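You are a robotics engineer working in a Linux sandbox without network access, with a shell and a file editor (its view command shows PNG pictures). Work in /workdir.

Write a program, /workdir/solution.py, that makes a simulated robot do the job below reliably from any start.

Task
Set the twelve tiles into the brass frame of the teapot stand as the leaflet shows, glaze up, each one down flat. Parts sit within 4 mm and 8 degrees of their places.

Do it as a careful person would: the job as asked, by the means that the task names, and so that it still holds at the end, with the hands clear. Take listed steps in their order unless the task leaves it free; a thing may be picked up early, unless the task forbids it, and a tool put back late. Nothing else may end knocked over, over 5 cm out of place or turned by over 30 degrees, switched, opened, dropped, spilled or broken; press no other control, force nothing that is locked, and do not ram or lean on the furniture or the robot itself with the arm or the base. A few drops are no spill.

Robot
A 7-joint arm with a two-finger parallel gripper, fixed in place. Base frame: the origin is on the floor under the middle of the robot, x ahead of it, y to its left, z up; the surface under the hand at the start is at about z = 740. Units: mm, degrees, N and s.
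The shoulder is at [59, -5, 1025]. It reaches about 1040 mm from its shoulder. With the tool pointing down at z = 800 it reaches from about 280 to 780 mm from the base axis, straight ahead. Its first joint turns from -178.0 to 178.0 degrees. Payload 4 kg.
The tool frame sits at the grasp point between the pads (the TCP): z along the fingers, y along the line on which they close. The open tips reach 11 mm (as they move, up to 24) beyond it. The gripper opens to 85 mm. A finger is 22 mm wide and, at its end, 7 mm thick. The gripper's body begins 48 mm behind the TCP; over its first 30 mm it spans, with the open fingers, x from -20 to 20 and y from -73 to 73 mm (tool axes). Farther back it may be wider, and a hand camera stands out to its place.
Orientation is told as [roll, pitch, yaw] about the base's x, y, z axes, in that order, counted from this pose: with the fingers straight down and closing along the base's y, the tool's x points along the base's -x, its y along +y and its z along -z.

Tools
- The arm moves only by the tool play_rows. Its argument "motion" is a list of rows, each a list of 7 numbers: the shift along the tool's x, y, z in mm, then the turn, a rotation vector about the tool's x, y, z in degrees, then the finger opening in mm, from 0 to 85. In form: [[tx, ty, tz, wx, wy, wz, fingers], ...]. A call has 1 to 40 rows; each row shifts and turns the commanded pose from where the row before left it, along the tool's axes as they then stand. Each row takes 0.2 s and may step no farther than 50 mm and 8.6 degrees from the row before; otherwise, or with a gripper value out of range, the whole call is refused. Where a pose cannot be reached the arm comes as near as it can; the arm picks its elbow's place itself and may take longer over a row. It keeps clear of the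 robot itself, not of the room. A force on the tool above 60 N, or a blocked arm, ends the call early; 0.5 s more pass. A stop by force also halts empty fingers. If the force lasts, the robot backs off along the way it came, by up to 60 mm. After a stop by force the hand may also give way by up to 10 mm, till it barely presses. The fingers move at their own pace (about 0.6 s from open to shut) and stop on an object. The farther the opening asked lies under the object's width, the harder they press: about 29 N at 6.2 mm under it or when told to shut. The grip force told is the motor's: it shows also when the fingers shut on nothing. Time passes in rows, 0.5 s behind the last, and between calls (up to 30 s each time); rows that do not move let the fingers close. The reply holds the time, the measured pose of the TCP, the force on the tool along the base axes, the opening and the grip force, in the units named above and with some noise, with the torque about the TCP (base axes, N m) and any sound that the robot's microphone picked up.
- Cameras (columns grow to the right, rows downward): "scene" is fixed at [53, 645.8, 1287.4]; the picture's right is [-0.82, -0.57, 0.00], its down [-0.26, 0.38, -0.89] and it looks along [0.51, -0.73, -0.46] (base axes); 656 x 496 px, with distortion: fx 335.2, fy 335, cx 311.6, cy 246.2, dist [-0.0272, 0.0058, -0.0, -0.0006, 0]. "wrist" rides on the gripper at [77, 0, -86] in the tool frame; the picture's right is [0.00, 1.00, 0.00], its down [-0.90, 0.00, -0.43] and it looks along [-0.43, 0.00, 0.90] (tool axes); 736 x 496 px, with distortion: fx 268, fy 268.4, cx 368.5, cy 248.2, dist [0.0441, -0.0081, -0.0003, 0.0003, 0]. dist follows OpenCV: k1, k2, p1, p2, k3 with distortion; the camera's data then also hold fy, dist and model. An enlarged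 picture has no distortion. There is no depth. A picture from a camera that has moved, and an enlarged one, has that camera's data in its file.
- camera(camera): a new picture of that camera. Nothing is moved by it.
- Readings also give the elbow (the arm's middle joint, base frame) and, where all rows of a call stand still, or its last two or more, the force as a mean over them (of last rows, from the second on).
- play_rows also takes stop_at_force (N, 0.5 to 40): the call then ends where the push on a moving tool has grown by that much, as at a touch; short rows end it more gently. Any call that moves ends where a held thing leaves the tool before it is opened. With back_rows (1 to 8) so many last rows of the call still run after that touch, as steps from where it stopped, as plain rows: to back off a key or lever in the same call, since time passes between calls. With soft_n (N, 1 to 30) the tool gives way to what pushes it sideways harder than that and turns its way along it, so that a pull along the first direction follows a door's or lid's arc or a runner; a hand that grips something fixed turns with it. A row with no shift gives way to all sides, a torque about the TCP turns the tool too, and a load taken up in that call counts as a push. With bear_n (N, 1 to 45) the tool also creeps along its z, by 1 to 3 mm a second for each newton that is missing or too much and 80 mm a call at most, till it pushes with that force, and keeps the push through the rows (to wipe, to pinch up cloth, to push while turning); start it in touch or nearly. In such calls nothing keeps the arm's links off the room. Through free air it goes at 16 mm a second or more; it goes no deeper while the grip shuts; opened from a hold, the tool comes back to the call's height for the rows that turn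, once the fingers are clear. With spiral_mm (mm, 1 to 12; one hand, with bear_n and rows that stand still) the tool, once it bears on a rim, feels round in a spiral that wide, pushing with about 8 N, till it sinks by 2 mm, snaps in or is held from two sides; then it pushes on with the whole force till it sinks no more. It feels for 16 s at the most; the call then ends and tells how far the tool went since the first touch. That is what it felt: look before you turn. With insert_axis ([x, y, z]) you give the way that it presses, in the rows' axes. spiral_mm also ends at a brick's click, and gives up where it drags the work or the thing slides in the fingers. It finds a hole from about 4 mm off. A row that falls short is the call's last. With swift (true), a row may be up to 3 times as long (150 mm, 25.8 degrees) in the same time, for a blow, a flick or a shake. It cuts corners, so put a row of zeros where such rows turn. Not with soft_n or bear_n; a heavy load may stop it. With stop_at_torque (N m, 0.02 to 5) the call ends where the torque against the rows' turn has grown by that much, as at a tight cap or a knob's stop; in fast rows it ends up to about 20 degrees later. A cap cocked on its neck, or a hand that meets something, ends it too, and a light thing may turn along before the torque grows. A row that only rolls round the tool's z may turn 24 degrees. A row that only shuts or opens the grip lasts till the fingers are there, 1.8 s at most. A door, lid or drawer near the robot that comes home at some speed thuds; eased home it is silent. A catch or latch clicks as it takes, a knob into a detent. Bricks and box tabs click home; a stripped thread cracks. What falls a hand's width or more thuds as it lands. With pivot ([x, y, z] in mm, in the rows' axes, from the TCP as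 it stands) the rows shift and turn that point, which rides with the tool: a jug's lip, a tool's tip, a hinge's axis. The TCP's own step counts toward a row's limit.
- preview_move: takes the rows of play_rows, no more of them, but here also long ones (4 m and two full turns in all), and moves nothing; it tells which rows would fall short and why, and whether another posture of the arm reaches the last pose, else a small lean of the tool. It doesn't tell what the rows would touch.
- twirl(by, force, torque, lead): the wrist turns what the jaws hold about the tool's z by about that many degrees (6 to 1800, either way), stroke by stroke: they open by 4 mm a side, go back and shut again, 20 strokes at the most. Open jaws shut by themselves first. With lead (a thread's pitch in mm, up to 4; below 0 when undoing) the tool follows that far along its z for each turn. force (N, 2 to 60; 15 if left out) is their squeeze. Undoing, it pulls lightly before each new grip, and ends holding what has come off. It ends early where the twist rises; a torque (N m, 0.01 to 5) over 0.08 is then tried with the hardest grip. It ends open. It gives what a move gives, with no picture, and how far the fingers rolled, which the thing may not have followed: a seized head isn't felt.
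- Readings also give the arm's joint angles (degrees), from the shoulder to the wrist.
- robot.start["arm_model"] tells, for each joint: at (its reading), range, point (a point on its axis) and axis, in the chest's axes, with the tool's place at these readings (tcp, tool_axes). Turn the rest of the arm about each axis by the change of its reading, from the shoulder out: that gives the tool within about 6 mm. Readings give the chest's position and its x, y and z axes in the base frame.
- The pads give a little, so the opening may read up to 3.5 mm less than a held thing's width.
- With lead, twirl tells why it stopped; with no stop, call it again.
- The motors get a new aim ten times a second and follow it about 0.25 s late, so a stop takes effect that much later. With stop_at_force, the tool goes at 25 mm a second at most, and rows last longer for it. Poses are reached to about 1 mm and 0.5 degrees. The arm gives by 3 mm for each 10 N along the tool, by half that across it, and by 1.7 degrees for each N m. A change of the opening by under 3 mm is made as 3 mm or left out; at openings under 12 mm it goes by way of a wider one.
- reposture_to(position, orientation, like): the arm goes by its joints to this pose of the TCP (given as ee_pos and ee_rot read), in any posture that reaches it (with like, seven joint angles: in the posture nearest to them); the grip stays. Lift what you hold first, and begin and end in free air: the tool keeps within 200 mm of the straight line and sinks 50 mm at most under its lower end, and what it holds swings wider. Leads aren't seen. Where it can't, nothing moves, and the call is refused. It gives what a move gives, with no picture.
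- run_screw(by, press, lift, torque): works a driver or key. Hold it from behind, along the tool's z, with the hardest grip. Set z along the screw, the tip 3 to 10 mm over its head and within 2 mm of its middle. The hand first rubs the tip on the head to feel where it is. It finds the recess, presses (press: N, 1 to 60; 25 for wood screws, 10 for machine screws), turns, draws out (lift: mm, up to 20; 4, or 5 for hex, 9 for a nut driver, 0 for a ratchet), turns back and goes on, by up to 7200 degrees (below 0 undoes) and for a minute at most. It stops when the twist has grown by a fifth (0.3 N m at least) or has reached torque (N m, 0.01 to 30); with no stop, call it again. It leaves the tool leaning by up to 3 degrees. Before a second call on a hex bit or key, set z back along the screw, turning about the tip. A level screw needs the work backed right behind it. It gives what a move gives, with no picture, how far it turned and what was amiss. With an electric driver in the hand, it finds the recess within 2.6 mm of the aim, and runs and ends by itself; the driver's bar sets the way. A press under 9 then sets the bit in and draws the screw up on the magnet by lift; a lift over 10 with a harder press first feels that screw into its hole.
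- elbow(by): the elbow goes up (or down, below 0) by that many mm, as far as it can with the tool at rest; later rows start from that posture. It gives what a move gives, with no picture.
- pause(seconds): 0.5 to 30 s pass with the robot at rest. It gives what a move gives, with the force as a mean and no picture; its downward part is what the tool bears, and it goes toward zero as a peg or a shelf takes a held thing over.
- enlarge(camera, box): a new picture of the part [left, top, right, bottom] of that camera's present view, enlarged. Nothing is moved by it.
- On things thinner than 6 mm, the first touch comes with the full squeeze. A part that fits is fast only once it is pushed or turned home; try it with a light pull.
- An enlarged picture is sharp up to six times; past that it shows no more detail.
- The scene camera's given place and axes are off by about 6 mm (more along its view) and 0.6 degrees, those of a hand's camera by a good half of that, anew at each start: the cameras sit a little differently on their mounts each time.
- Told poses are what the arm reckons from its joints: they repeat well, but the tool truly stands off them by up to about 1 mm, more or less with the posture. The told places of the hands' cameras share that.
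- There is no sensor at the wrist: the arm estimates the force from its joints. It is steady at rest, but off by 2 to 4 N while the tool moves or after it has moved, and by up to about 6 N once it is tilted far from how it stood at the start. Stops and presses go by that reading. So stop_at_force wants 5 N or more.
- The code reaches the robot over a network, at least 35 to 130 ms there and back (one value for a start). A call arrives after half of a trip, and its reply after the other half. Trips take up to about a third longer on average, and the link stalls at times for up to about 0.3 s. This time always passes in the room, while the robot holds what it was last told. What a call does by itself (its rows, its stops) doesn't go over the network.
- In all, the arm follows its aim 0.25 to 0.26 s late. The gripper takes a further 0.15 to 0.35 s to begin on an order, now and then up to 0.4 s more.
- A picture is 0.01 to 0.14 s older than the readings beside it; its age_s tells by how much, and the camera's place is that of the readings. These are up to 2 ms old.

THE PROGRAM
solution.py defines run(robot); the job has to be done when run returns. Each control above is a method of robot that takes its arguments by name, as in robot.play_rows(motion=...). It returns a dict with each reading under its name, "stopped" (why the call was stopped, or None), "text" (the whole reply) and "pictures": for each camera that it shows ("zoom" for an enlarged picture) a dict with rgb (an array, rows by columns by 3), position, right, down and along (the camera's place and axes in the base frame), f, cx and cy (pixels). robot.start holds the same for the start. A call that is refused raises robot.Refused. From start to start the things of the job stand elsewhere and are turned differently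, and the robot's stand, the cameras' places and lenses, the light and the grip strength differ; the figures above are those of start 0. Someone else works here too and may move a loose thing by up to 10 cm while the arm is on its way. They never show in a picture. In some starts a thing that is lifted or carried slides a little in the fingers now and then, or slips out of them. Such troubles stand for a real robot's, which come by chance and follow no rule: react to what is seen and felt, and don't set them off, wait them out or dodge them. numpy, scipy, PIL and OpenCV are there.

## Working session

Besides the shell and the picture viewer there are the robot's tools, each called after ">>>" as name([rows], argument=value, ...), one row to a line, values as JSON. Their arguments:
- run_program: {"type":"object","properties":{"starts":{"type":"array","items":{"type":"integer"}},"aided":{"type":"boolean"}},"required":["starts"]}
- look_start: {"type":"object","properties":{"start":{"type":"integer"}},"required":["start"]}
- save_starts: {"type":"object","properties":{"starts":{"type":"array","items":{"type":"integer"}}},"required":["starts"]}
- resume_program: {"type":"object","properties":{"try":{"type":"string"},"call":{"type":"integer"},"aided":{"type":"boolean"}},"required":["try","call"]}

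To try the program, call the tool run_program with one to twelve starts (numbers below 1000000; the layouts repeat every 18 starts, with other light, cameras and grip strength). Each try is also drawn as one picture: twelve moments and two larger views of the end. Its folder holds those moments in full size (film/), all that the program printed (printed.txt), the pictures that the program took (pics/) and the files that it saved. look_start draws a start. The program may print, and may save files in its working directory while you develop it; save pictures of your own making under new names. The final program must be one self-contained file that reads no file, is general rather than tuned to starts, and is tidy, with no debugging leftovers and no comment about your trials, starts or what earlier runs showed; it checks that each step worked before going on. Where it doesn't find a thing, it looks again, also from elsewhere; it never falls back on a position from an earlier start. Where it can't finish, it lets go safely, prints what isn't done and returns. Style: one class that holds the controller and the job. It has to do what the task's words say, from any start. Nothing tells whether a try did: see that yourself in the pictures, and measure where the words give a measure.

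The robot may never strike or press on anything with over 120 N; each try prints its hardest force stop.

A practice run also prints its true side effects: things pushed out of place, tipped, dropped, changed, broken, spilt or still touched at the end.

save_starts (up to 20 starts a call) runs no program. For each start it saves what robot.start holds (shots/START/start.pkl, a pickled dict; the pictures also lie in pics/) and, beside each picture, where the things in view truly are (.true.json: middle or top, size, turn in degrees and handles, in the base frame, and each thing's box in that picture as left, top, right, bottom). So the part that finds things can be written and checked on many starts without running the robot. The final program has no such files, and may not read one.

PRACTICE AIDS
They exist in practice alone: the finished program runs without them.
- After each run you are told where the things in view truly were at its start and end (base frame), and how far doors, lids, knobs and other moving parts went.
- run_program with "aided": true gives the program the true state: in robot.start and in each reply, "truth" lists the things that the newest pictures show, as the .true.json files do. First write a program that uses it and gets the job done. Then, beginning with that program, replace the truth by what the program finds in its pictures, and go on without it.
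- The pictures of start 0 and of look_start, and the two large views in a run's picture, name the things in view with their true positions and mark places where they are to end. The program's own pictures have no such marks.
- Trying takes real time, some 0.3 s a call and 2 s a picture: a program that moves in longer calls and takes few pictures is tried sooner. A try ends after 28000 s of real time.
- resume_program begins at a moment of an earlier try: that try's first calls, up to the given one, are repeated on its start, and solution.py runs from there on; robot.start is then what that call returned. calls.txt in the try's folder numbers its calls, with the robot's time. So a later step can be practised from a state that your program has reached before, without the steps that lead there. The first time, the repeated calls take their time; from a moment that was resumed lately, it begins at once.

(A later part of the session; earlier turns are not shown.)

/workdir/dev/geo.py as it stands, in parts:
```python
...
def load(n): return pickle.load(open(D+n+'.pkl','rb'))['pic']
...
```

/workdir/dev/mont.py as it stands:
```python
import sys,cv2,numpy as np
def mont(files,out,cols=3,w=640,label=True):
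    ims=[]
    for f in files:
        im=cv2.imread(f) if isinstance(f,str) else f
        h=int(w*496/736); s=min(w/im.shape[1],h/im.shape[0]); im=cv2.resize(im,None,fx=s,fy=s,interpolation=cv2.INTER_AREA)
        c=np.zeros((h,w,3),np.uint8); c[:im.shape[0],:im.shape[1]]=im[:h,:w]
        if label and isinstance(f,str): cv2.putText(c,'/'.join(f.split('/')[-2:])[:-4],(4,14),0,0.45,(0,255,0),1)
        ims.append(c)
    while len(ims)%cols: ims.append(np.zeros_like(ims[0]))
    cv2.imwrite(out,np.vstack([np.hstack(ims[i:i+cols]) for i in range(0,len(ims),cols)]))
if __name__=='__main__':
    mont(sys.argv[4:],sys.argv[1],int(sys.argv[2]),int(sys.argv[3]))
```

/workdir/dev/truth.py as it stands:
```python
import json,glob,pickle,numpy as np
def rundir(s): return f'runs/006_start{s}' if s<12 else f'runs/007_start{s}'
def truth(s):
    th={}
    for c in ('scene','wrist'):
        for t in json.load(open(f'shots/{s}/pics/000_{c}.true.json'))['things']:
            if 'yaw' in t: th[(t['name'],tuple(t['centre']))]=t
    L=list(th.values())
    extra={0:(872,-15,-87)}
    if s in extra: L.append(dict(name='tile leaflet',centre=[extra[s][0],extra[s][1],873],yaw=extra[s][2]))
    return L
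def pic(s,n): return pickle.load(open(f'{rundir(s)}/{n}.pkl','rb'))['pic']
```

View /workdir/my/m1.png

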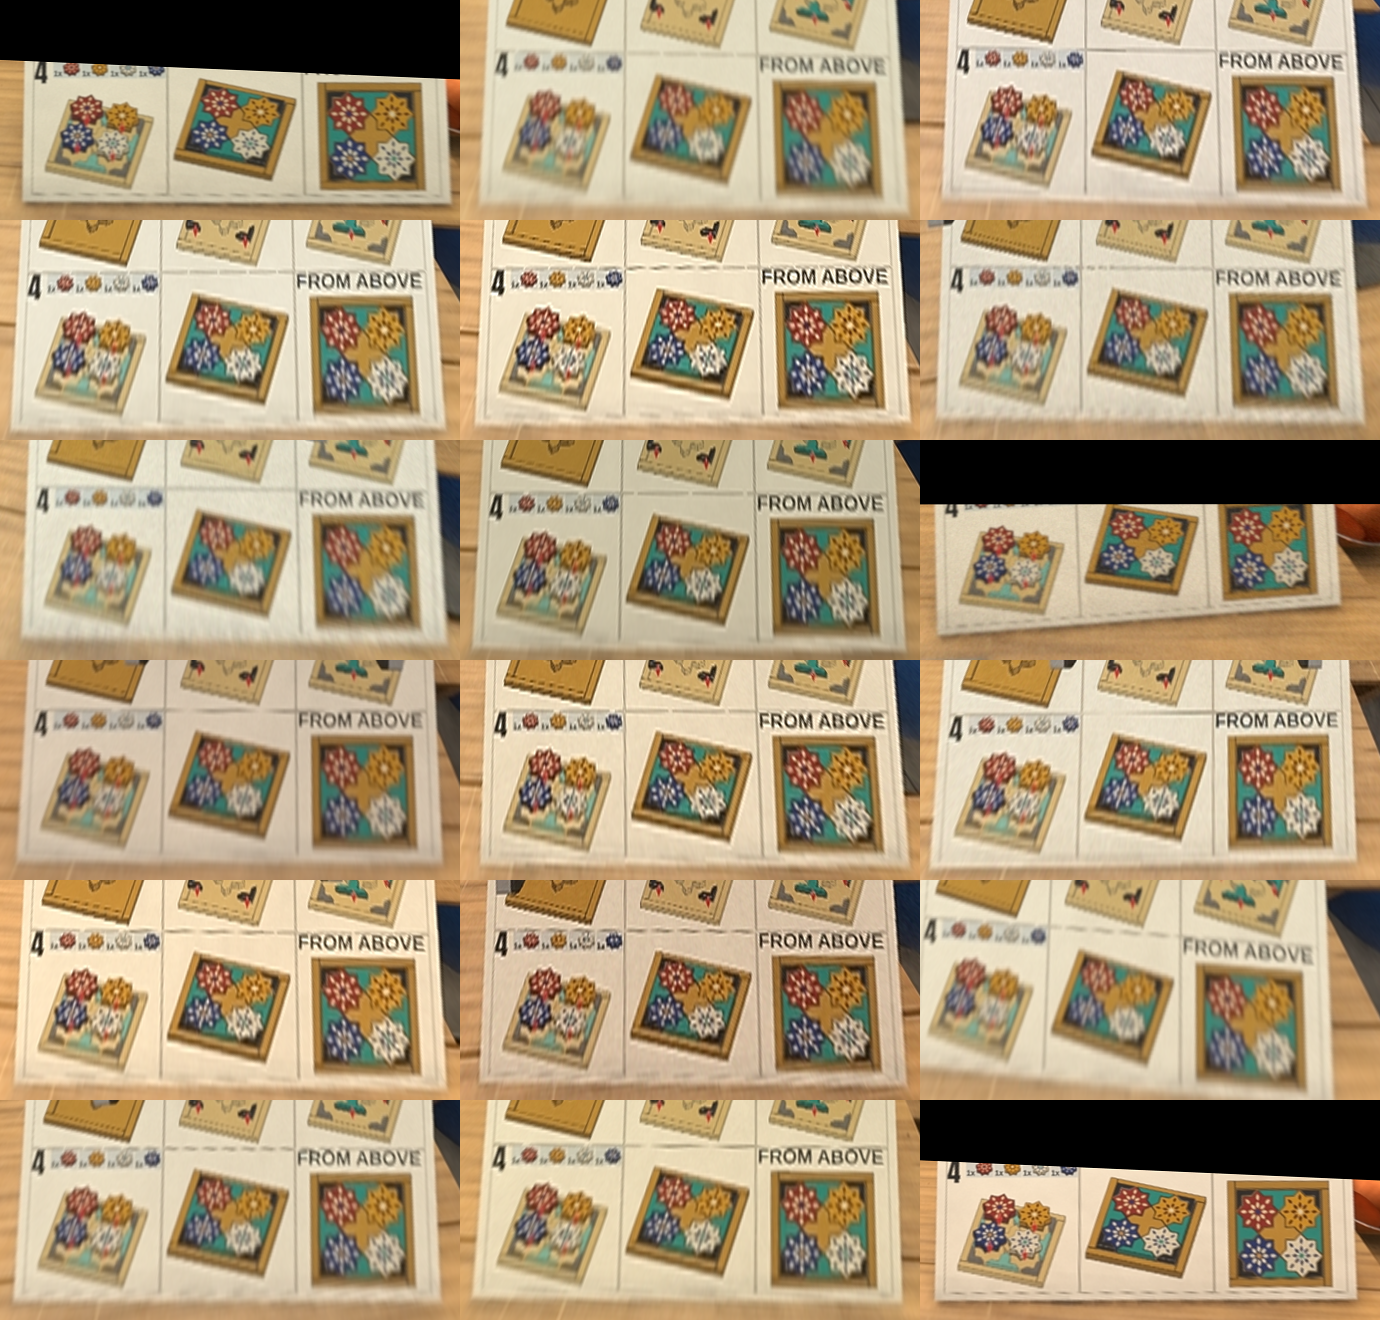

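```bash
cd /workdir; python3 - <<'E'
import sys,pickle,numpy as np,cv2
from scipy.spatial.transform import Rotation as Rot
he,dps=pickle.load(open('my/cal.pkl','rb'))
def Rz(a): return Rot.from_euler('z',a,degrees=True).as_matrix()
def rect(name,i,c,yaw,half,k):
    pic=pickle.load(open(f'runs/004_start0/{name}.pkl','rb'))['pic']
    R=Rot.from_matrix(np.stack([pic['right'],pic['down'],pic['along']],1)).as_matrix(); e=he+dps[i]
    Rc,t=R@Rot.from_rotvec(e[3:],degrees=True).as_matrix(),pic['position']+R@e[:3]
    u,v=np.meshgrid(np.arange(-half,half,1/k),np.arange(half,-half,-1/k))
    d=(np.stack([u,v,0*u],-1)@Rz(yaw).T+c-t)@Rc; uv=(d[...,:2]/d[...,2:]*pic['f']+[pic['cx'],pic['cy']]).astype(np.float32)
    im=cv2.remap(pic['rgb'][...,::-1].copy(),uv[...,0],uv[...,1],cv2.INTER_CUBIC)
    for g in range(-half,half+1,5):
        for h in range(-half,half+1,5): cv2.circle(im,(int((g+half)*k),int((h+half)*k)),1,(255,0,0),-1)
    return im
a=rect('star0',20,[669.1,189.88,757.2],-77.72,35,8)
b=rect('corner0',10,[526.5,187.5,757.3],-82,20,14)
c=rect('corner2',12,[526.5,187.5,757.3],-82,20,14)
cv2.imwrite('my/m1.png',np.hstack([a,b,c]))
g=a[...,2].astype(float); m=(g<170).astype(np.uint8); n,l,st,ce=cv2.connectedComponentsWithStats(m)
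for i in range(1,n):
    if 200<st[i,4]<3000:
        yy,xx=np.nonzero(l==i); P=np.c_[xx/8-35,35-yy/8]; cc=P.mean(0); r=np.linalg.norm(cc); d=cc/r; s=P@d; t=P@[-d[1],d[0]]
        print(round(np.degrees(np.arctan2(d[1],d[0])),1),round(r,2),'r',s.min().round(1),s.max().round(1),'hw',np.abs(t).max().round(2),'at',s[np.abs(t)>np.abs(t).max()-.15].mean().round(1),end=' | ')
E
```

```text
90.0 20.64 r 16.4 25.1 hw 2.01 at 20.2 | 135.0 20.6 r 16.4 25.1 hw 2.14 at 19.8 | 45.0 20.59 r 16.4 25.1 hw 2.13 at 19.9 | 90.0 9.57 r 5.4 13.7 hw 2.5 at 8.6 | 135.0 9.62 r 5.4 13.8 hw 2.56 at 8.5 | 45.0 9.61 r 5.4 13.8 hw 2.57 at 8.5 | 179.9 9.56 r 5.4 13.8 hw 2.51 at 8.5 | -0.0 9.59 r 5.4 13.8 hw 2.51 at 8.5 | 180.0 20.64 r 16.4 25.1 hw 1.99 at 20.4 | -0.0 20.62 r 16.4 25.1 hw 2.01 at 20.3 | -135.1 9.68 r 5.3 14.2 hw 2.63 at 8.4 | -44.9 9.68 r 5.3 14.2 hw 2.57 at 8.5 | -90.1 9.59 r 4.9 13.9 hw 2.63 at 8.4 | -135.0 20.6 r 16.3 25.2 hw 2.23 at 19.6 | -45.0 20.63 r 16.3 25.2 hw 2.22 at 19.8 | -90.0 20.66 r 16.2 25.4 hw 2.13 at 20.2 | 
```

View /workdir/my/m1.png

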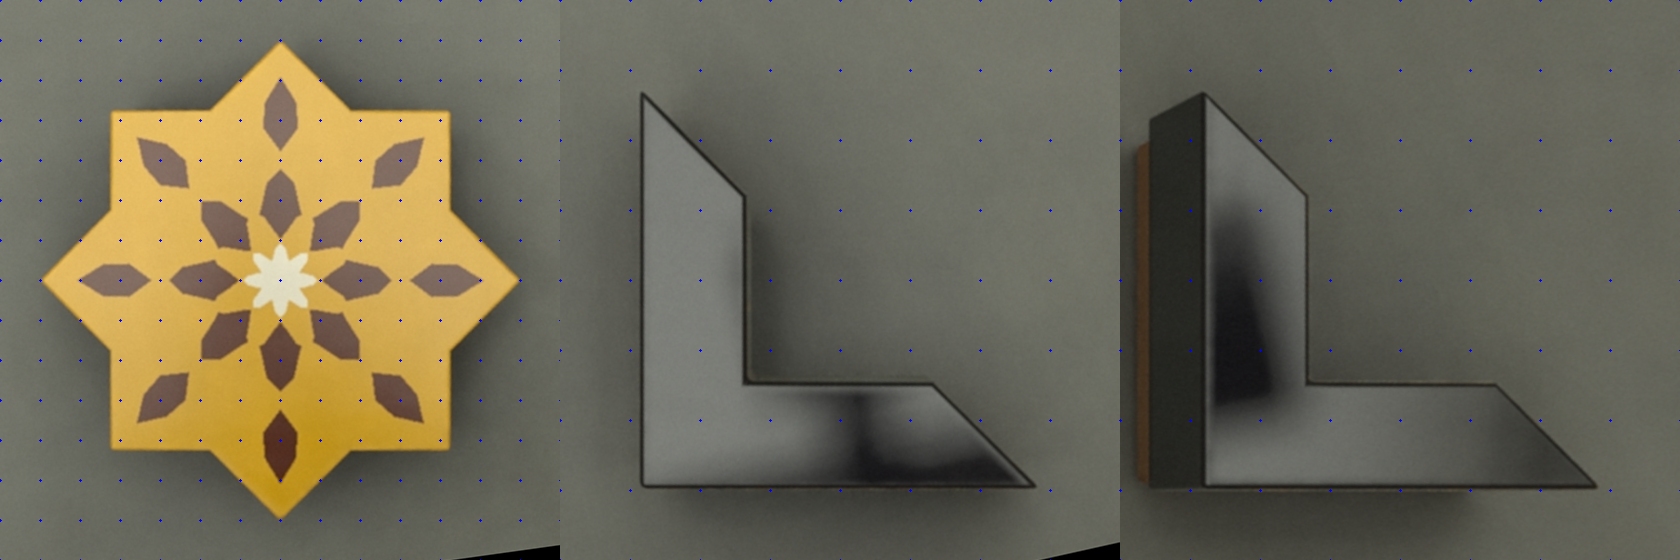

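```bash
cd /workdir; ls; cat dev/base.py; cat dev/truth.py; cat dev/mont.py; ls runs my dev
```

```text
dev
my
pics
runs
shots
solution.py
start0
survey.py
import time, pickle
import numpy as np, cv2
from scipy.spatial.transform import Rotation as Rot
np.set_printoptions(suppress=True,linewidth=200)
R0=np.diag([-1.,1,-1])
def rot_of(rpy): return Rot.from_euler('xyz',rpy,degrees=True).as_matrix()@R0
def Rz(a): return Rot.from_euler('z',a,degrees=True).as_matrix()
def tool(head,lean=0):
    return Rz(head)@Rot.from_euler('y',-lean,degrees=True).as_matrix()@np.diag([1.,-1,-1])
class Bot:
    def __init__(s,robot):
        s.r=robot; s.last=robot.start; s.g=85
        s.p,s.R=s.meas(); s.head=180.*np.sign(s.last['joint angles'][6]); s.lean=0
        s.from_meas=True
    def meas(s): return np.array(s.last['ee_pos']),rot_of(s.last['ee_rot'])
    def go(s,p,head=None,lean=None,g=None,step=40,turn=7,hold=0,**kw):
        p=np.array(p,float); head=s.head if head is None else head; lean=s.lean if lean is None else lean; g=s.g if g is None else g
        if s.from_meas: s.p,s.R=s.meas()
        n=max(1,int(np.ceil(max(np.linalg.norm(p-s.p)/step,np.hypot(head-s.head,lean-s.lean)/turn))))
        rows=[];pc,Rc=s.p,s.R
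        for i in range(1,n+1):
            f=i/n; pn=s.p+(p-s.p)*f; Rn=tool(s.head+(head-s.head)*f,s.lean+(lean-s.lean)*f)
            rows.append([float(v) for v in [*(Rc.T@(pn-pc)),*Rot.from_matrix(Rc.T@Rn).as_rotvec(degrees=True),g]]); pc,Rc=pn,Rn
        rows+=[[0,0,0,0,0,0,g]]*hold
        t=time.time()
        for i in range(0,len(rows),40):
            s.last=s.r.play_rows(motion=rows[i:i+40],**kw)
        s.g=g;s.p,s.R,s.head,s.lean=pc,Rc,head,lean
        pm,Rm=s.meas()
        print('go',np.round(p,1),head,lean,'err',np.round(pm-p,2),np.round(Rot.from_matrix(Rm@Rc.T).as_rotvec(degrees=True),2),s.last['stopped'] or '','F',s.last['force'],'w',s.last['grip_width'],'q',s.last['joint angles'],'el',s.last['elbow'][2],'t',s.last['time'])
        if s.last['stopped']: s.p,s.R=pm,Rm; print(s.last['text'])
        return s.last
    def shot(s,name,cam='wrist',box=None):
        r=s.r.camera(camera=cam) if box is None else s.r.enlarge(camera=cam,box=[int(b) for b in box])
        pic=list(r['pictures'].values())[0]
        cv2.imwrite(name+'.png',pic['rgb'][...,::-1])
        pickle.dump(dict(pic=pic,reply={k:v for k,v in r.items() if k!='pictures'},last={k:v for k,v in s.last.items() if k!='pictures'}),open(name+'.pkl','wb'))
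        return pic
    def cam(s):
        p,R=s.meas(); a=np.array([-0.4297,0,0.903])
        return dict(position=p+R@[77,0,-86],right=R[:,1],along=R@a,down=R@np.array([-a[2],0,a[0]]),f=268,cx=368.5,cy=248.2,rgb=np.zeros((496,736)))
    def zoom(s,name,c,r): return s.shot(name,'wrist',box_of(s.cam(),c,r))
    def aim(s,c,dist,head,lean):
        R=tool(head,lean); a=R@np.array([-0.43,0,0.903])
        return s.go(np.array(c)-a*dist-R@np.array([77,0,-86.]),head,lean)
def proj(pic,P):
    d=np.atleast_2d(P)-pic['position']
    z=d@pic['along']; x=d@pic['right']/z; y=d@pic['down']/z
    if 'dist' in pic:
        k=pic['dist'];r2=x*x+y*y;s=1+k[0]*r2+k[1]*r2*r2;x=x*s;y=y*s
    return np.stack([pic['cx']+pic['f']*x,pic['cy']+pic.get('fy',pic['f'])*y],1)
def box_of(pic,c,r,h=10):
    P=np.array([[c[0]+a*r,c[1]+b*r,c[2]+e*h] for a in(-1,1) for b in(-1,1) for e in(-1,1)])
    u=proj(pic,P);H,W=pic['rgb'].shape[:2]
    return [max(0,u[:,0].min()),max(0,u[:,1].min()),min(W,u[:,0].max()),min(H,u[:,1].max())]
import json,glob,pickle,numpy as np
def rundir(s): return f'runs/006_start{s}' if s<12 else f'runs/007_start{s}'
def truth(s):
    th={}
    for c in ('scene','wrist'):
        for t in json.load(open(f'shots/{s}/pics/000_{c}.true.json'))['things']:
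            if 'yaw' in t: th[(t['name'],tuple(t['centre']))]=t
    L=list(th.values())
    extra={0:(872,-15,-87)}
    if s in extra: L.append(dict(name='tile leaflet',centre=[extra[s][0],extra[s][1],873],yaw=extra[s][2]))
    return L
def pic(s,n): return pickle.load(open(f'{rundir(s)}/{n}.pkl','rb'))['pic']
import sys,cv2,numpy as np
def mont(files,out,cols=3,w=640,label=True):
    ims=[]
    for f in files:
        im=cv2.imread(f) if isinstance(f,str) else f
        h=int(w*496/736); s=min(w/im.shape[1],h/im.shape[0]); im=cv2.resize(im,None,fx=s,fy=s,interpolation=cv2.INTER_AREA)
        c=np.zeros((h,w,3),np.uint8); c[:im.shape[0],:im.shape[1]]=im[:h,:w]
        if label and isinstance(f,str): cv2.putText(c,'/'.join(f.split('/')[-2:])[:-4],(4,14),0,0.45,(0,255,0),1)
        ims.append(c)
    while len(ims)%cols: ims.append(np.zeros_like(ims[0]))
    cv2.imwrite(out,np.vstack([np.hstack(ims[i:i+cols]) for i in range(0,len(ims),cols)]))
if __name__=='__main__':
    mont(sys.argv[4:],sys.argv[1],int(sys.argv[2]),int(sys.argv[3]))
dev:
base.py
ex1.py
ex2.py
ex3.py
geo.py
mont.py
truth.py

my:
all_scene0.png
all_scene1.png
all_wrist0.png
all_wrist1.png
cal.pkl
fit1.png
fit12.png
fit17.png
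fit21.png
fit4.png
fit9.png
m1.png
m2.png

runs:
002_start1
003_start0
004_start0
005_start15
006_start0
006_start1
006_start10
006_start11
006_start2
006_start3
006_start4
006_start5
006_start6
006_start7
006_start8
006_start9
007_start12
007_start13
007_start14
007_start15
007_start16
007_start17
```

```bash
cd /workdir; cat solution.py | tail -60; cat dev/geo.py; ls runs/006_start0 runs/006_start0/pics | head -80
```

```text
    def __init__(s,robot):
        s.r=robot; s.last=robot.start; s.g=85
        s.p,s.R=s.meas(); s.head=180.*np.sign(s.last['joint angles'][6]); s.lean=0
        s.from_meas=True
    def meas(s): return np.array(s.last['ee_pos']),rot_of(s.last['ee_rot'])
    def go(s,p,head=None,lean=None,g=None,step=40,turn=7,hold=0,**kw):
        p=np.array(p,float); head=s.head if head is None else head; lean=s.lean if lean is None else lean; g=s.g if g is None else g
        if s.from_meas: s.p,s.R=s.meas()
        n=max(1,int(np.ceil(max(np.linalg.norm(p-s.p)/step,np.hypot(head-s.head,lean-s.lean)/turn))))
        rows=[];pc,Rc=s.p,s.R
        for i in range(1,n+1):
            f=i/n; pn=s.p+(p-s.p)*f; Rn=tool(s.head+(head-s.head)*f,s.lean+(lean-s.lean)*f)
            rows.append([float(v) for v in [*(Rc.T@(pn-pc)),*Rot.from_matrix(Rc.T@Rn).as_rotvec(degrees=True),g]]); pc,Rc=pn,Rn
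        rows+=[[0,0,0,0,0,0,g]]*hold
        t=time.time()
        for i in range(0,len(rows),40):
            s.last=s.r.play_rows(motion=rows[i:i+40],**kw)
        s.g=g;s.p,s.R,s.head,s.lean=pc,Rc,head,lean
        pm,Rm=s.meas()
        if 0: print('go',np.round(p,1),head,lean,'err',np.round(pm-p,2),np.round(Rot.from_matrix(Rm@Rc.T).as_rotvec(degrees=True),2),s.last['stopped'] or '','F',s.last['force'],'w',s.last['grip_width'],'q',s.last['joint angles'],'el',s.last['elbow'][2],'t',s.last['time'])
        if s.last['stopped']: s.p,s.R=pm,Rm; print(s.last['text'])
        return s.last
    def shot(s,name,cam='wrist',box=None):
        r=s.r.camera(camera=cam) if box is None else s.r.enlarge(camera=cam,box=[int(b) for b in box])
        pic=list(r['pictures'].values())[0]
        cv2.imwrite(name+'.png',pic['rgb'][...,::-1])
        pickle.dump(dict(pic=pic,reply={k:v for k,v in r.items() if k!='pictures'},last={k:v for k,v in s.last.items() if k!='pictures'}),open(name+'.pkl','wb'))
        return pic
    def cam(s):
        p,R=s.meas(); a=np.array([-0.4297,0,0.903])
        return dict(position=p+R@[77,0,-86],right=R[:,1],along=R@a,down=R@np.array([-a[2],0,a[0]]),f=268,cx=368.5,cy=248.2,rgb=np.zeros((496,736)))
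    def zoom(s,name,c,r): return s.shot(name,'wrist',box_of(s.cam(),c,r))
    def aim(s,c,dist,head,lean):
        R=tool(head,lean); a=R@np.array([-0.43,0,0.903])
        return s.go(np.array(c)-a*dist-R@np.array([77,0,-86.]),head,lean)
def proj(pic,P):
    d=np.atleast_2d(P)-pic['position']
    z=d@pic['along']; x=d@pic['right']/z; y=d@pic['down']/z
    if 'dist' in pic:
        k=pic['dist'];r2=x*x+y*y;s=1+k[0]*r2+k[1]*r2*r2;x=x*s;y=y*s
    return np.stack([pic['cx']+pic['f']*x,pic['cy']+pic.get('fy',pic['f'])*y],1)
def box_of(pic,c,r,h=10):
    P=np.array([[c[0]+a*r,c[1]+b*r,c[2]+e*h] for a in(-1,1) for b in(-1,1) for e in(-1,1)])
    u=proj(pic,P);H,W=pic['rgb'].shape[:2]
    return [max(0,u[:,0].min()),max(0,u[:,1].min()),min(W,u[:,0].max()),min(H,u[:,1].max())]
def run(robot):
    b=Bot(robot)
    b.from_meas=False
    b.go([b.p[0],b.p[1],1120])
    R=tool(0,25.5); rpy=Rot.from_matrix(R@R0).as_euler('xyz',degrees=True)
    b.last=robot.reposture_to(position=[400,90,1120],orientation=[float(v) for v in rpy],like=[15,-10,0,110,0,50,-15])
    print(b.last['joint angles'],b.last['ee_pos'],b.last['ee_rot'],b.last['time'])
    b.p,b.R,b.head,b.lean=np.array([400,90,1120.]),R,0,25.5
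    b.go(b.p); b.shot('back','wrist',[0,0,736,496])
    for i,y in enumerate((90,-260,440)):
        b.go([520,y,1060],hold=1)
        b.shot(f'wide{i}','wrist',[0,0,736,496])
        for j,x in enumerate((480,660,840)):
            u=proj(b.cam(),np.array([[x+a*135,y+e*215,757] for a in(-1,1) for e in(-1,1)]))
            b.shot(f'cell{i}{j}','wrist',[max(0,u[:,0].min()),max(0,u[:,1].min()),min(736,u[:,0].max()),min(496,u[:,1].max())])
import sys,pickle,numpy as np,cv2
from scipy.spatial.transform import Rotation as Rot
from scipy.optimize import least_squares
from scipy.ndimage import map_coordinates,gaussian_filter1d
np.set_printoptions(suppress=True,linewidth=200,precision=3)
D='runs/004_start0/'
def load(n): return pickle.load(open(D+n+'.pkl','rb'))['pic']
def Rz(a): return Rot.from_euler('z',a,degrees=True).as_matrix()
def cam(pic,he,dp):
    R=np.stack([pic['right'],pic['down'],pic['along']],1); R=Rot.from_matrix(R).as_matrix()
    e=he+dp
    return R@Rot.from_rotvec(e[3:],degrees=True).as_matrix(),pic['position']+R@e[:3]
def proj(pic,c,P):
    d=(P-c[1])@c[0]; return d[:,:2]/d[:,2:]*pic['f']+[pic['cx'],pic['cy']]
def loop(poly,z): 
    P=np.c_[poly,np.full(len(poly),z)]; return list(zip(P,np.roll(P,-1,0)))
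def rot4(p): 
    p=np.array(p,float); return np.vstack([p@Rz(90*k)[:2,:2].T for k in range(4)])
def frame_edges(s):
    ro,ri,zr,ct,cw,zc=s
    return loop(rot4([[ro,ro]]),zr)+loop(rot4([[ri,ri]]),zr)+loop(rot4([[ct-cw,-cw],[ct,0],[ct-cw,cw],[cw,cw]]),zc)
def corner_edges(s):
    L,w,z=s; return loop(np.array([[0,0],[L,0],[L-w,w],[w,w],[w,L-w],[0,L]])-14.3,z)
def edge_edges(s):
    L,w,h,T,z=s; return loop(np.array([[-L,0],[L,0],[L-w,w],[h,w],[h,T-h],[0,T],[-h,T-h],[-h,w],[w-L,w]])-[0,14.5],z)
def star_edges(s):
    a,b,z=s; t=np.radians(np.arange(16)*22.5); r=np.where(np.arange(16)%2,b,a); return loop(np.c_[r*np.cos(t),r*np.sin(t)],z)
def samples(edges,pose,counts):
    X=[];T=[]
    for (a,b),n in zip(edges,counts):
        for f in (np.arange(n)+.5)/n*.8+.1: X.append(a+(b-a)*f);T.append((b-a)/np.linalg.norm(b-a))
    R=Rz(pose[2]); return np.array(X)@R.T+[pose[0],pose[1],0],np.array(T)@R.T
def profiles(pic,u,n,S):
    im=np.sqrt(pic['rgb'].astype(np.float32)); s=np.arange(-S,S+.01,.25); t=np.arange(-3,3.1,1); tn=np.c_[-n[:,1],n[:,0]]
    P=u[:,None,None]+s[None,:,None,None]*n[:,None,None]+t[None,None,:,None]*tn[:,None,None]
    v=np.stack([map_coordinates(im[...,c],[P[...,1],P[...,0]],order=1,mode='nearest').mean(2) for c in range(3)],-1)
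    return s,np.linalg.norm(gaussian_filter1d(v,3,axis=1,order=1),axis=-1)*4
objs=dict(frame=[frame_edges,[583,-26,-91],[75,64,755.4,29.5,8.,762],10],corner=[corner_edges,[526,188,-82],[29,7,757.2],5],edge=[edge_edges,[590,192,-81],[29.5,7,8.2,29,757.2],5],star=[star_edges,[669,190,-78],[30,23,757.2],5])
views=[(k,load(f'{k}{i}')) for k,o in objs.items() for i in range(o[3])]
def tn(pic,c,X,T):
    u=proj(pic,c,X); t=proj(pic,c,X+T*.1)-u; t/=np.linalg.norm(t,axis=1)[:,None]; return u,np.c_[t[:,1],-t[:,0]]
counts={k:[max(2,int(np.linalg.norm(b-a)/(6 if k=='frame' else 3))) for a,b in o[0](o[2])] for k,o in objs.items()}
# initial per-view shift search
he=np.array([-3.1,-2.4,4.2,.27,.09,-.28]); obs=[]
def gather(he,dps,S,search):
    obs=[]
    for (k,pic),dp in zip(views,dps):
        o=objs[k]; best=None
        for dyaw in ((0,90,180,270) if search and k in('corner','edge') and not o[4:] else (0,)):
            pose=np.array(o[1],float)+[0,0,dyaw]
            X,T=samples(o[0](o[2]),pose,counts[k]); u,n=tn(pic,cam(pic,he,dp),X,T)
            s,g=profiles(pic,u,n,S); off=np.zeros(len(u)); sc=0
            if search:
                d=np.stack(np.meshgrid(*[np.arange(-S*.7,S*.7,1.)]*2),-1).reshape(-1,2); offs=d@n.T
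                gs=gaussian_filter1d(g,6,axis=1)
                scs=np.sqrt(gs[np.arange(len(u)),np.round((offs+S)*4).astype(int)]).mean(1); off=offs[scs.argmax()]; sc=scs.max()
            if best is None or sc>best[0]: best=(sc,pose,u,n,s,g,off)
        sc,pose,u,n,s,g,off=best; o[1]=list(pose); o.append(1)
        j=(g*np.exp(-(s-off[:,None])**2/(2*(4 if search else 2.5)**2))).argmax(1)
        for _ in range(6):
            jj=np.clip(j[:,None]+[0,-1,1],0,len(s)-1); j=jj[np.arange(len(j)),g[np.arange(len(j))[:,None],jj].argmax(1)]
        H,W=pic['rgb'].shape[:2]
        ok=(g[np.arange(len(u)),j]>.04)&(u[:,0]>5)&(u[:,0]<W-5)&(u[:,1]>5)&(u[:,1]<H-5)
        obs.append((u+n*s[j][:,None],n,ok))
    return obs
def unpack(x):
    he=x[:6];i=6
    for o in objs.values():
        o[1]=x[i:i+3];i+=3;m=len(o[2]);o[2]=x[i:i+m];i+=m
    return he,x[i:].reshape(-1,6)
def res(x,obs,split=False):
    he,dps=unpack(x);r=[]
    S={k:samples(o[0](o[2]),o[1],counts[k])[0] for k,o in objs.items()}
    for (k,pic),dp,(v,n,ok) in zip(views,dps,obs):
        r.append(((proj(pic,cam(pic,he,dp),S[k])-v)*n).sum(1)*ok/.7)
    if split: return r
    r=np.concatenate(r); r=np.sign(r)*np.sqrt(np.log1p(r*r))
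    return np.r_[r,(dps/[.2,.2,.2,.04,.04,.04]).ravel()]
dps=np.zeros((len(views),6))
for it in range(3):
    obs=gather(he,dps,20 if it==0 else 10,it==0)
    x=np.r_[he,np.concatenate([np.r_[o[1],o[2]] for o in objs.values()]),dps.ravel()]
    x=least_squares(res,x,args=(obs,),max_nfev=15,x_scale='jac').x; he,dps=unpack(x)
    print('he',he); [print(k,o[1],o[2]) for k,o in objs.items()]
print([round(float(np.median(np.abs(r))*.7),2) for r in res(x,obs,True)])
pickle.dump((he,dps),open('my/cal.pkl','wb'))
for i in (1,9,4,12,17,21):
    k,pic=views[i];o=objs[k];im=pic['rgb'][...,::-1].copy();c=cam(pic,he,dps[i]);R=Rz(o[1][2])
    E=o[0](o[2])
    if k=='frame':
        for z in (747.2,): E+=loop(rot4([[o[2][1]]*2]),z)+loop(rot4([[o[2][3]-o[2][4],-o[2][4]],[o[2][3],0],[o[2][3]-o[2][4],o[2][4]],[o[2][4]]*2]),z)
    else: E+=[(a-[0,0,15],b-[0,0,15]) for a,b in E]
    im=cv2.resize(im,None,fx=2,fy=2,interpolation=cv2.INTER_CUBIC)
    for a,b in E:
        for p in proj(pic,c,(a+(b-a)*np.linspace(0,1,12)[:,None])@R.T+[o[1][0],o[1][1],0]): cv2.circle(im,tuple(np.round(p*2+.5).astype(int)),1,(255,0,255),-1)
    cv2.imwrite(f'my/fit{i}.png',im)
runs/006_start0:
back.pkl
back.png
calls.txt
cell00.pkl
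cell00.png
cell01.pkl
cell01.png
cell02.pkl
cell02.png
cell10.pkl
cell10.png
cell11.pkl
cell11.png
cell12.pkl
cell12.png
cell20.pkl
cell20.png
cell21.pkl
cell21.png
cell22.pkl
cell22.png
film
film.png
pics
printed.txt
solution.py
wide0.pkl
wide0.png
wide1.pkl
wide1.png
wide2.pkl
wide2.png

runs/006_start0/pics:
000_scene.json
000_scene.png
000_wrist.json
000_wrist.png
005_zoom.json
005_zoom.png
007_zoom.json
007_zoom.png
008_zoom.json
008_zoom.png
009_zoom.json
009_zoom.png
010_zoom.json
010_zoom.png
013_zoom.json
013_zoom.png
014_zoom.json
014_zoom.png
015_zoom.json
015_zoom.png
016_zoom.json
016_zoom.png
019_zoom.json
019_zoom.png
020_zoom.json
020_zoom.png
021_zoom.json
021_zoom.png
022_zoom.json
022_zoom.png
```

```bash
cd /workdir; python3 dev/mont.py my/m1.png 3 620 runs/006_start2/back.png runs/006_start2/wide0.png runs/006_start2/wide2.png runs/006_start2/cell10.png runs/006_start2/cell01.png runs/006_start2/cell21.png runs/004_start0/frame0.png runs/004_start0/corner1.png runs/004_start0/fing55.png; python3 -c "
import sys; sys.path.insert(0,'dev')
from truth import *
for t in truth(2): print(t)
" | cut -c1-250; cat runs/006_start2/printed.txt | head -20
```

```text
{'name': 'brass tile frame', 'centre': [602.0, 169.0, 752.0], 'size': [150.0, 150.0, 24.0], 'yaw': 76.0, 'tilt': 0, 'foot_top_z': [740.0, 764.0], 'box': [241, 292, 332, 375]}
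{'name': 'black corner tile', 'centre': [718.0, -84.0, 751.0], 'size': [29.0, 29.0, 15.0], 'yaw': 22.0, 'tilt': 0, 'foot_top_z': [744.0, 759.0], 'box': [147, 373, 165, 386]}
{'name': 'teal edge tile', 'centre': [663.0, -135.0, 751.0], 'size': [59.0, 29.0, 15.0], 'yaw': 79.0, 'tilt': 0, 'foot_top_z': [744.0, 759.0], 'box': [105, 354, 144, 373]}
{'name': 'blue star tile', 'centre': [584.0, -138.0, 751.0], 'size': [60.0, 60.0, 15.0], 'yaw': 83.0, 'tilt': 0, 'foot_top_z': [744.0, 759.0], 'box': [82, 314, 127, 346]}
{'name': 'black corner tile', 'centre': [742.0, 348.0, 751.0], 'size': [29.0, 29.0, 15.0], 'yaw': 84.0, 'tilt': 0, 'foot_top_z': [744.0, 759.0], 'box': [372, 381, 386, 398]}
{'name': 'teal edge tile', 'centre': [675.0, 351.0, 751.0], 'size': [59.0, 29.0, 15.0], 'yaw': 74.0, 'tilt': 0, 'foot_top_z': [744.0, 759.0], 'box': [365, 358, 394, 377]}
{'name': 'white star tile', 'centre': [596.0, 353.0, 751.0], 'size': [60.0, 60.0, 15.0], 'yaw': 77.0, 'tilt': 0, 'foot_top_z': [744.0, 759.0], 'box': [369, 319, 401, 349]}
{'name': 'black corner tile', 'centre': [727.0, -31.0, 751.0], 'size': [29.0, 29.0, 15.0], 'yaw': 97.0, 'tilt': 0, 'foot_top_z': [744.0, 759.0]}
{'name': 'teal edge tile', 'centre': [663.0, -34.0, 751.0], 'size': [59.0, 29.0, 15.0], 'yaw': 98.0, 'tilt': 0, 'foot_top_z': [744.0, 759.0], 'box': [165, 353, 188, 372]}
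{'name': 'yellow star tile', 'centre': [584.0, -32.0, 751.0], 'size': [60.0, 60.0, 15.0], 'yaw': 102.0, 'tilt': 0, 'foot_top_z': [744.0, 759.0], 'box': [146, 313, 187, 345]}
{'name': 'black corner tile', 'centre': [756.0, 480.0, 751.0], 'size': [29.0, 29.0, 15.0], 'yaw': -90.0, 'tilt': 0, 'foot_top_z': [744.0, 759.0], 'box': [438, 387, 453, 403]}
{'name': 'teal edge tile', 'centre': [682.0, 454.0, 751.0], 'size': [59.0, 29.0, 15.0], 'yaw': 87.0, 'tilt': 0, 'foot_top_z': [744.0, 759.0], 'box': [419, 361, 450, 378]}
{'name': 'red star tile', 'centre': [603.0, 459.0, 751.0], 'size': [60.0, 60.0, 15.0], 'yaw': 78.0, 'tilt': 0, 'foot_top_z': [744.0, 759.0], 'box': [426, 323, 459, 353]}
{'name': 'tile leaflet', 'centre': [382.0, 164.0, 873.0], 'size': [420.0, 193.0, 265.0], 'yaw': 91.0, 'tilt': 0, 'foot_top_z': [740.0, 1005.0], 'box': [-8, 146, 459, 293]}
[12.1, -11.9, -8.6, 108.4, 8.4, 59.6, -23.4] [399.8, 89.9, 1120.5] [0.2, 25.6, -179.8] 9.5
```

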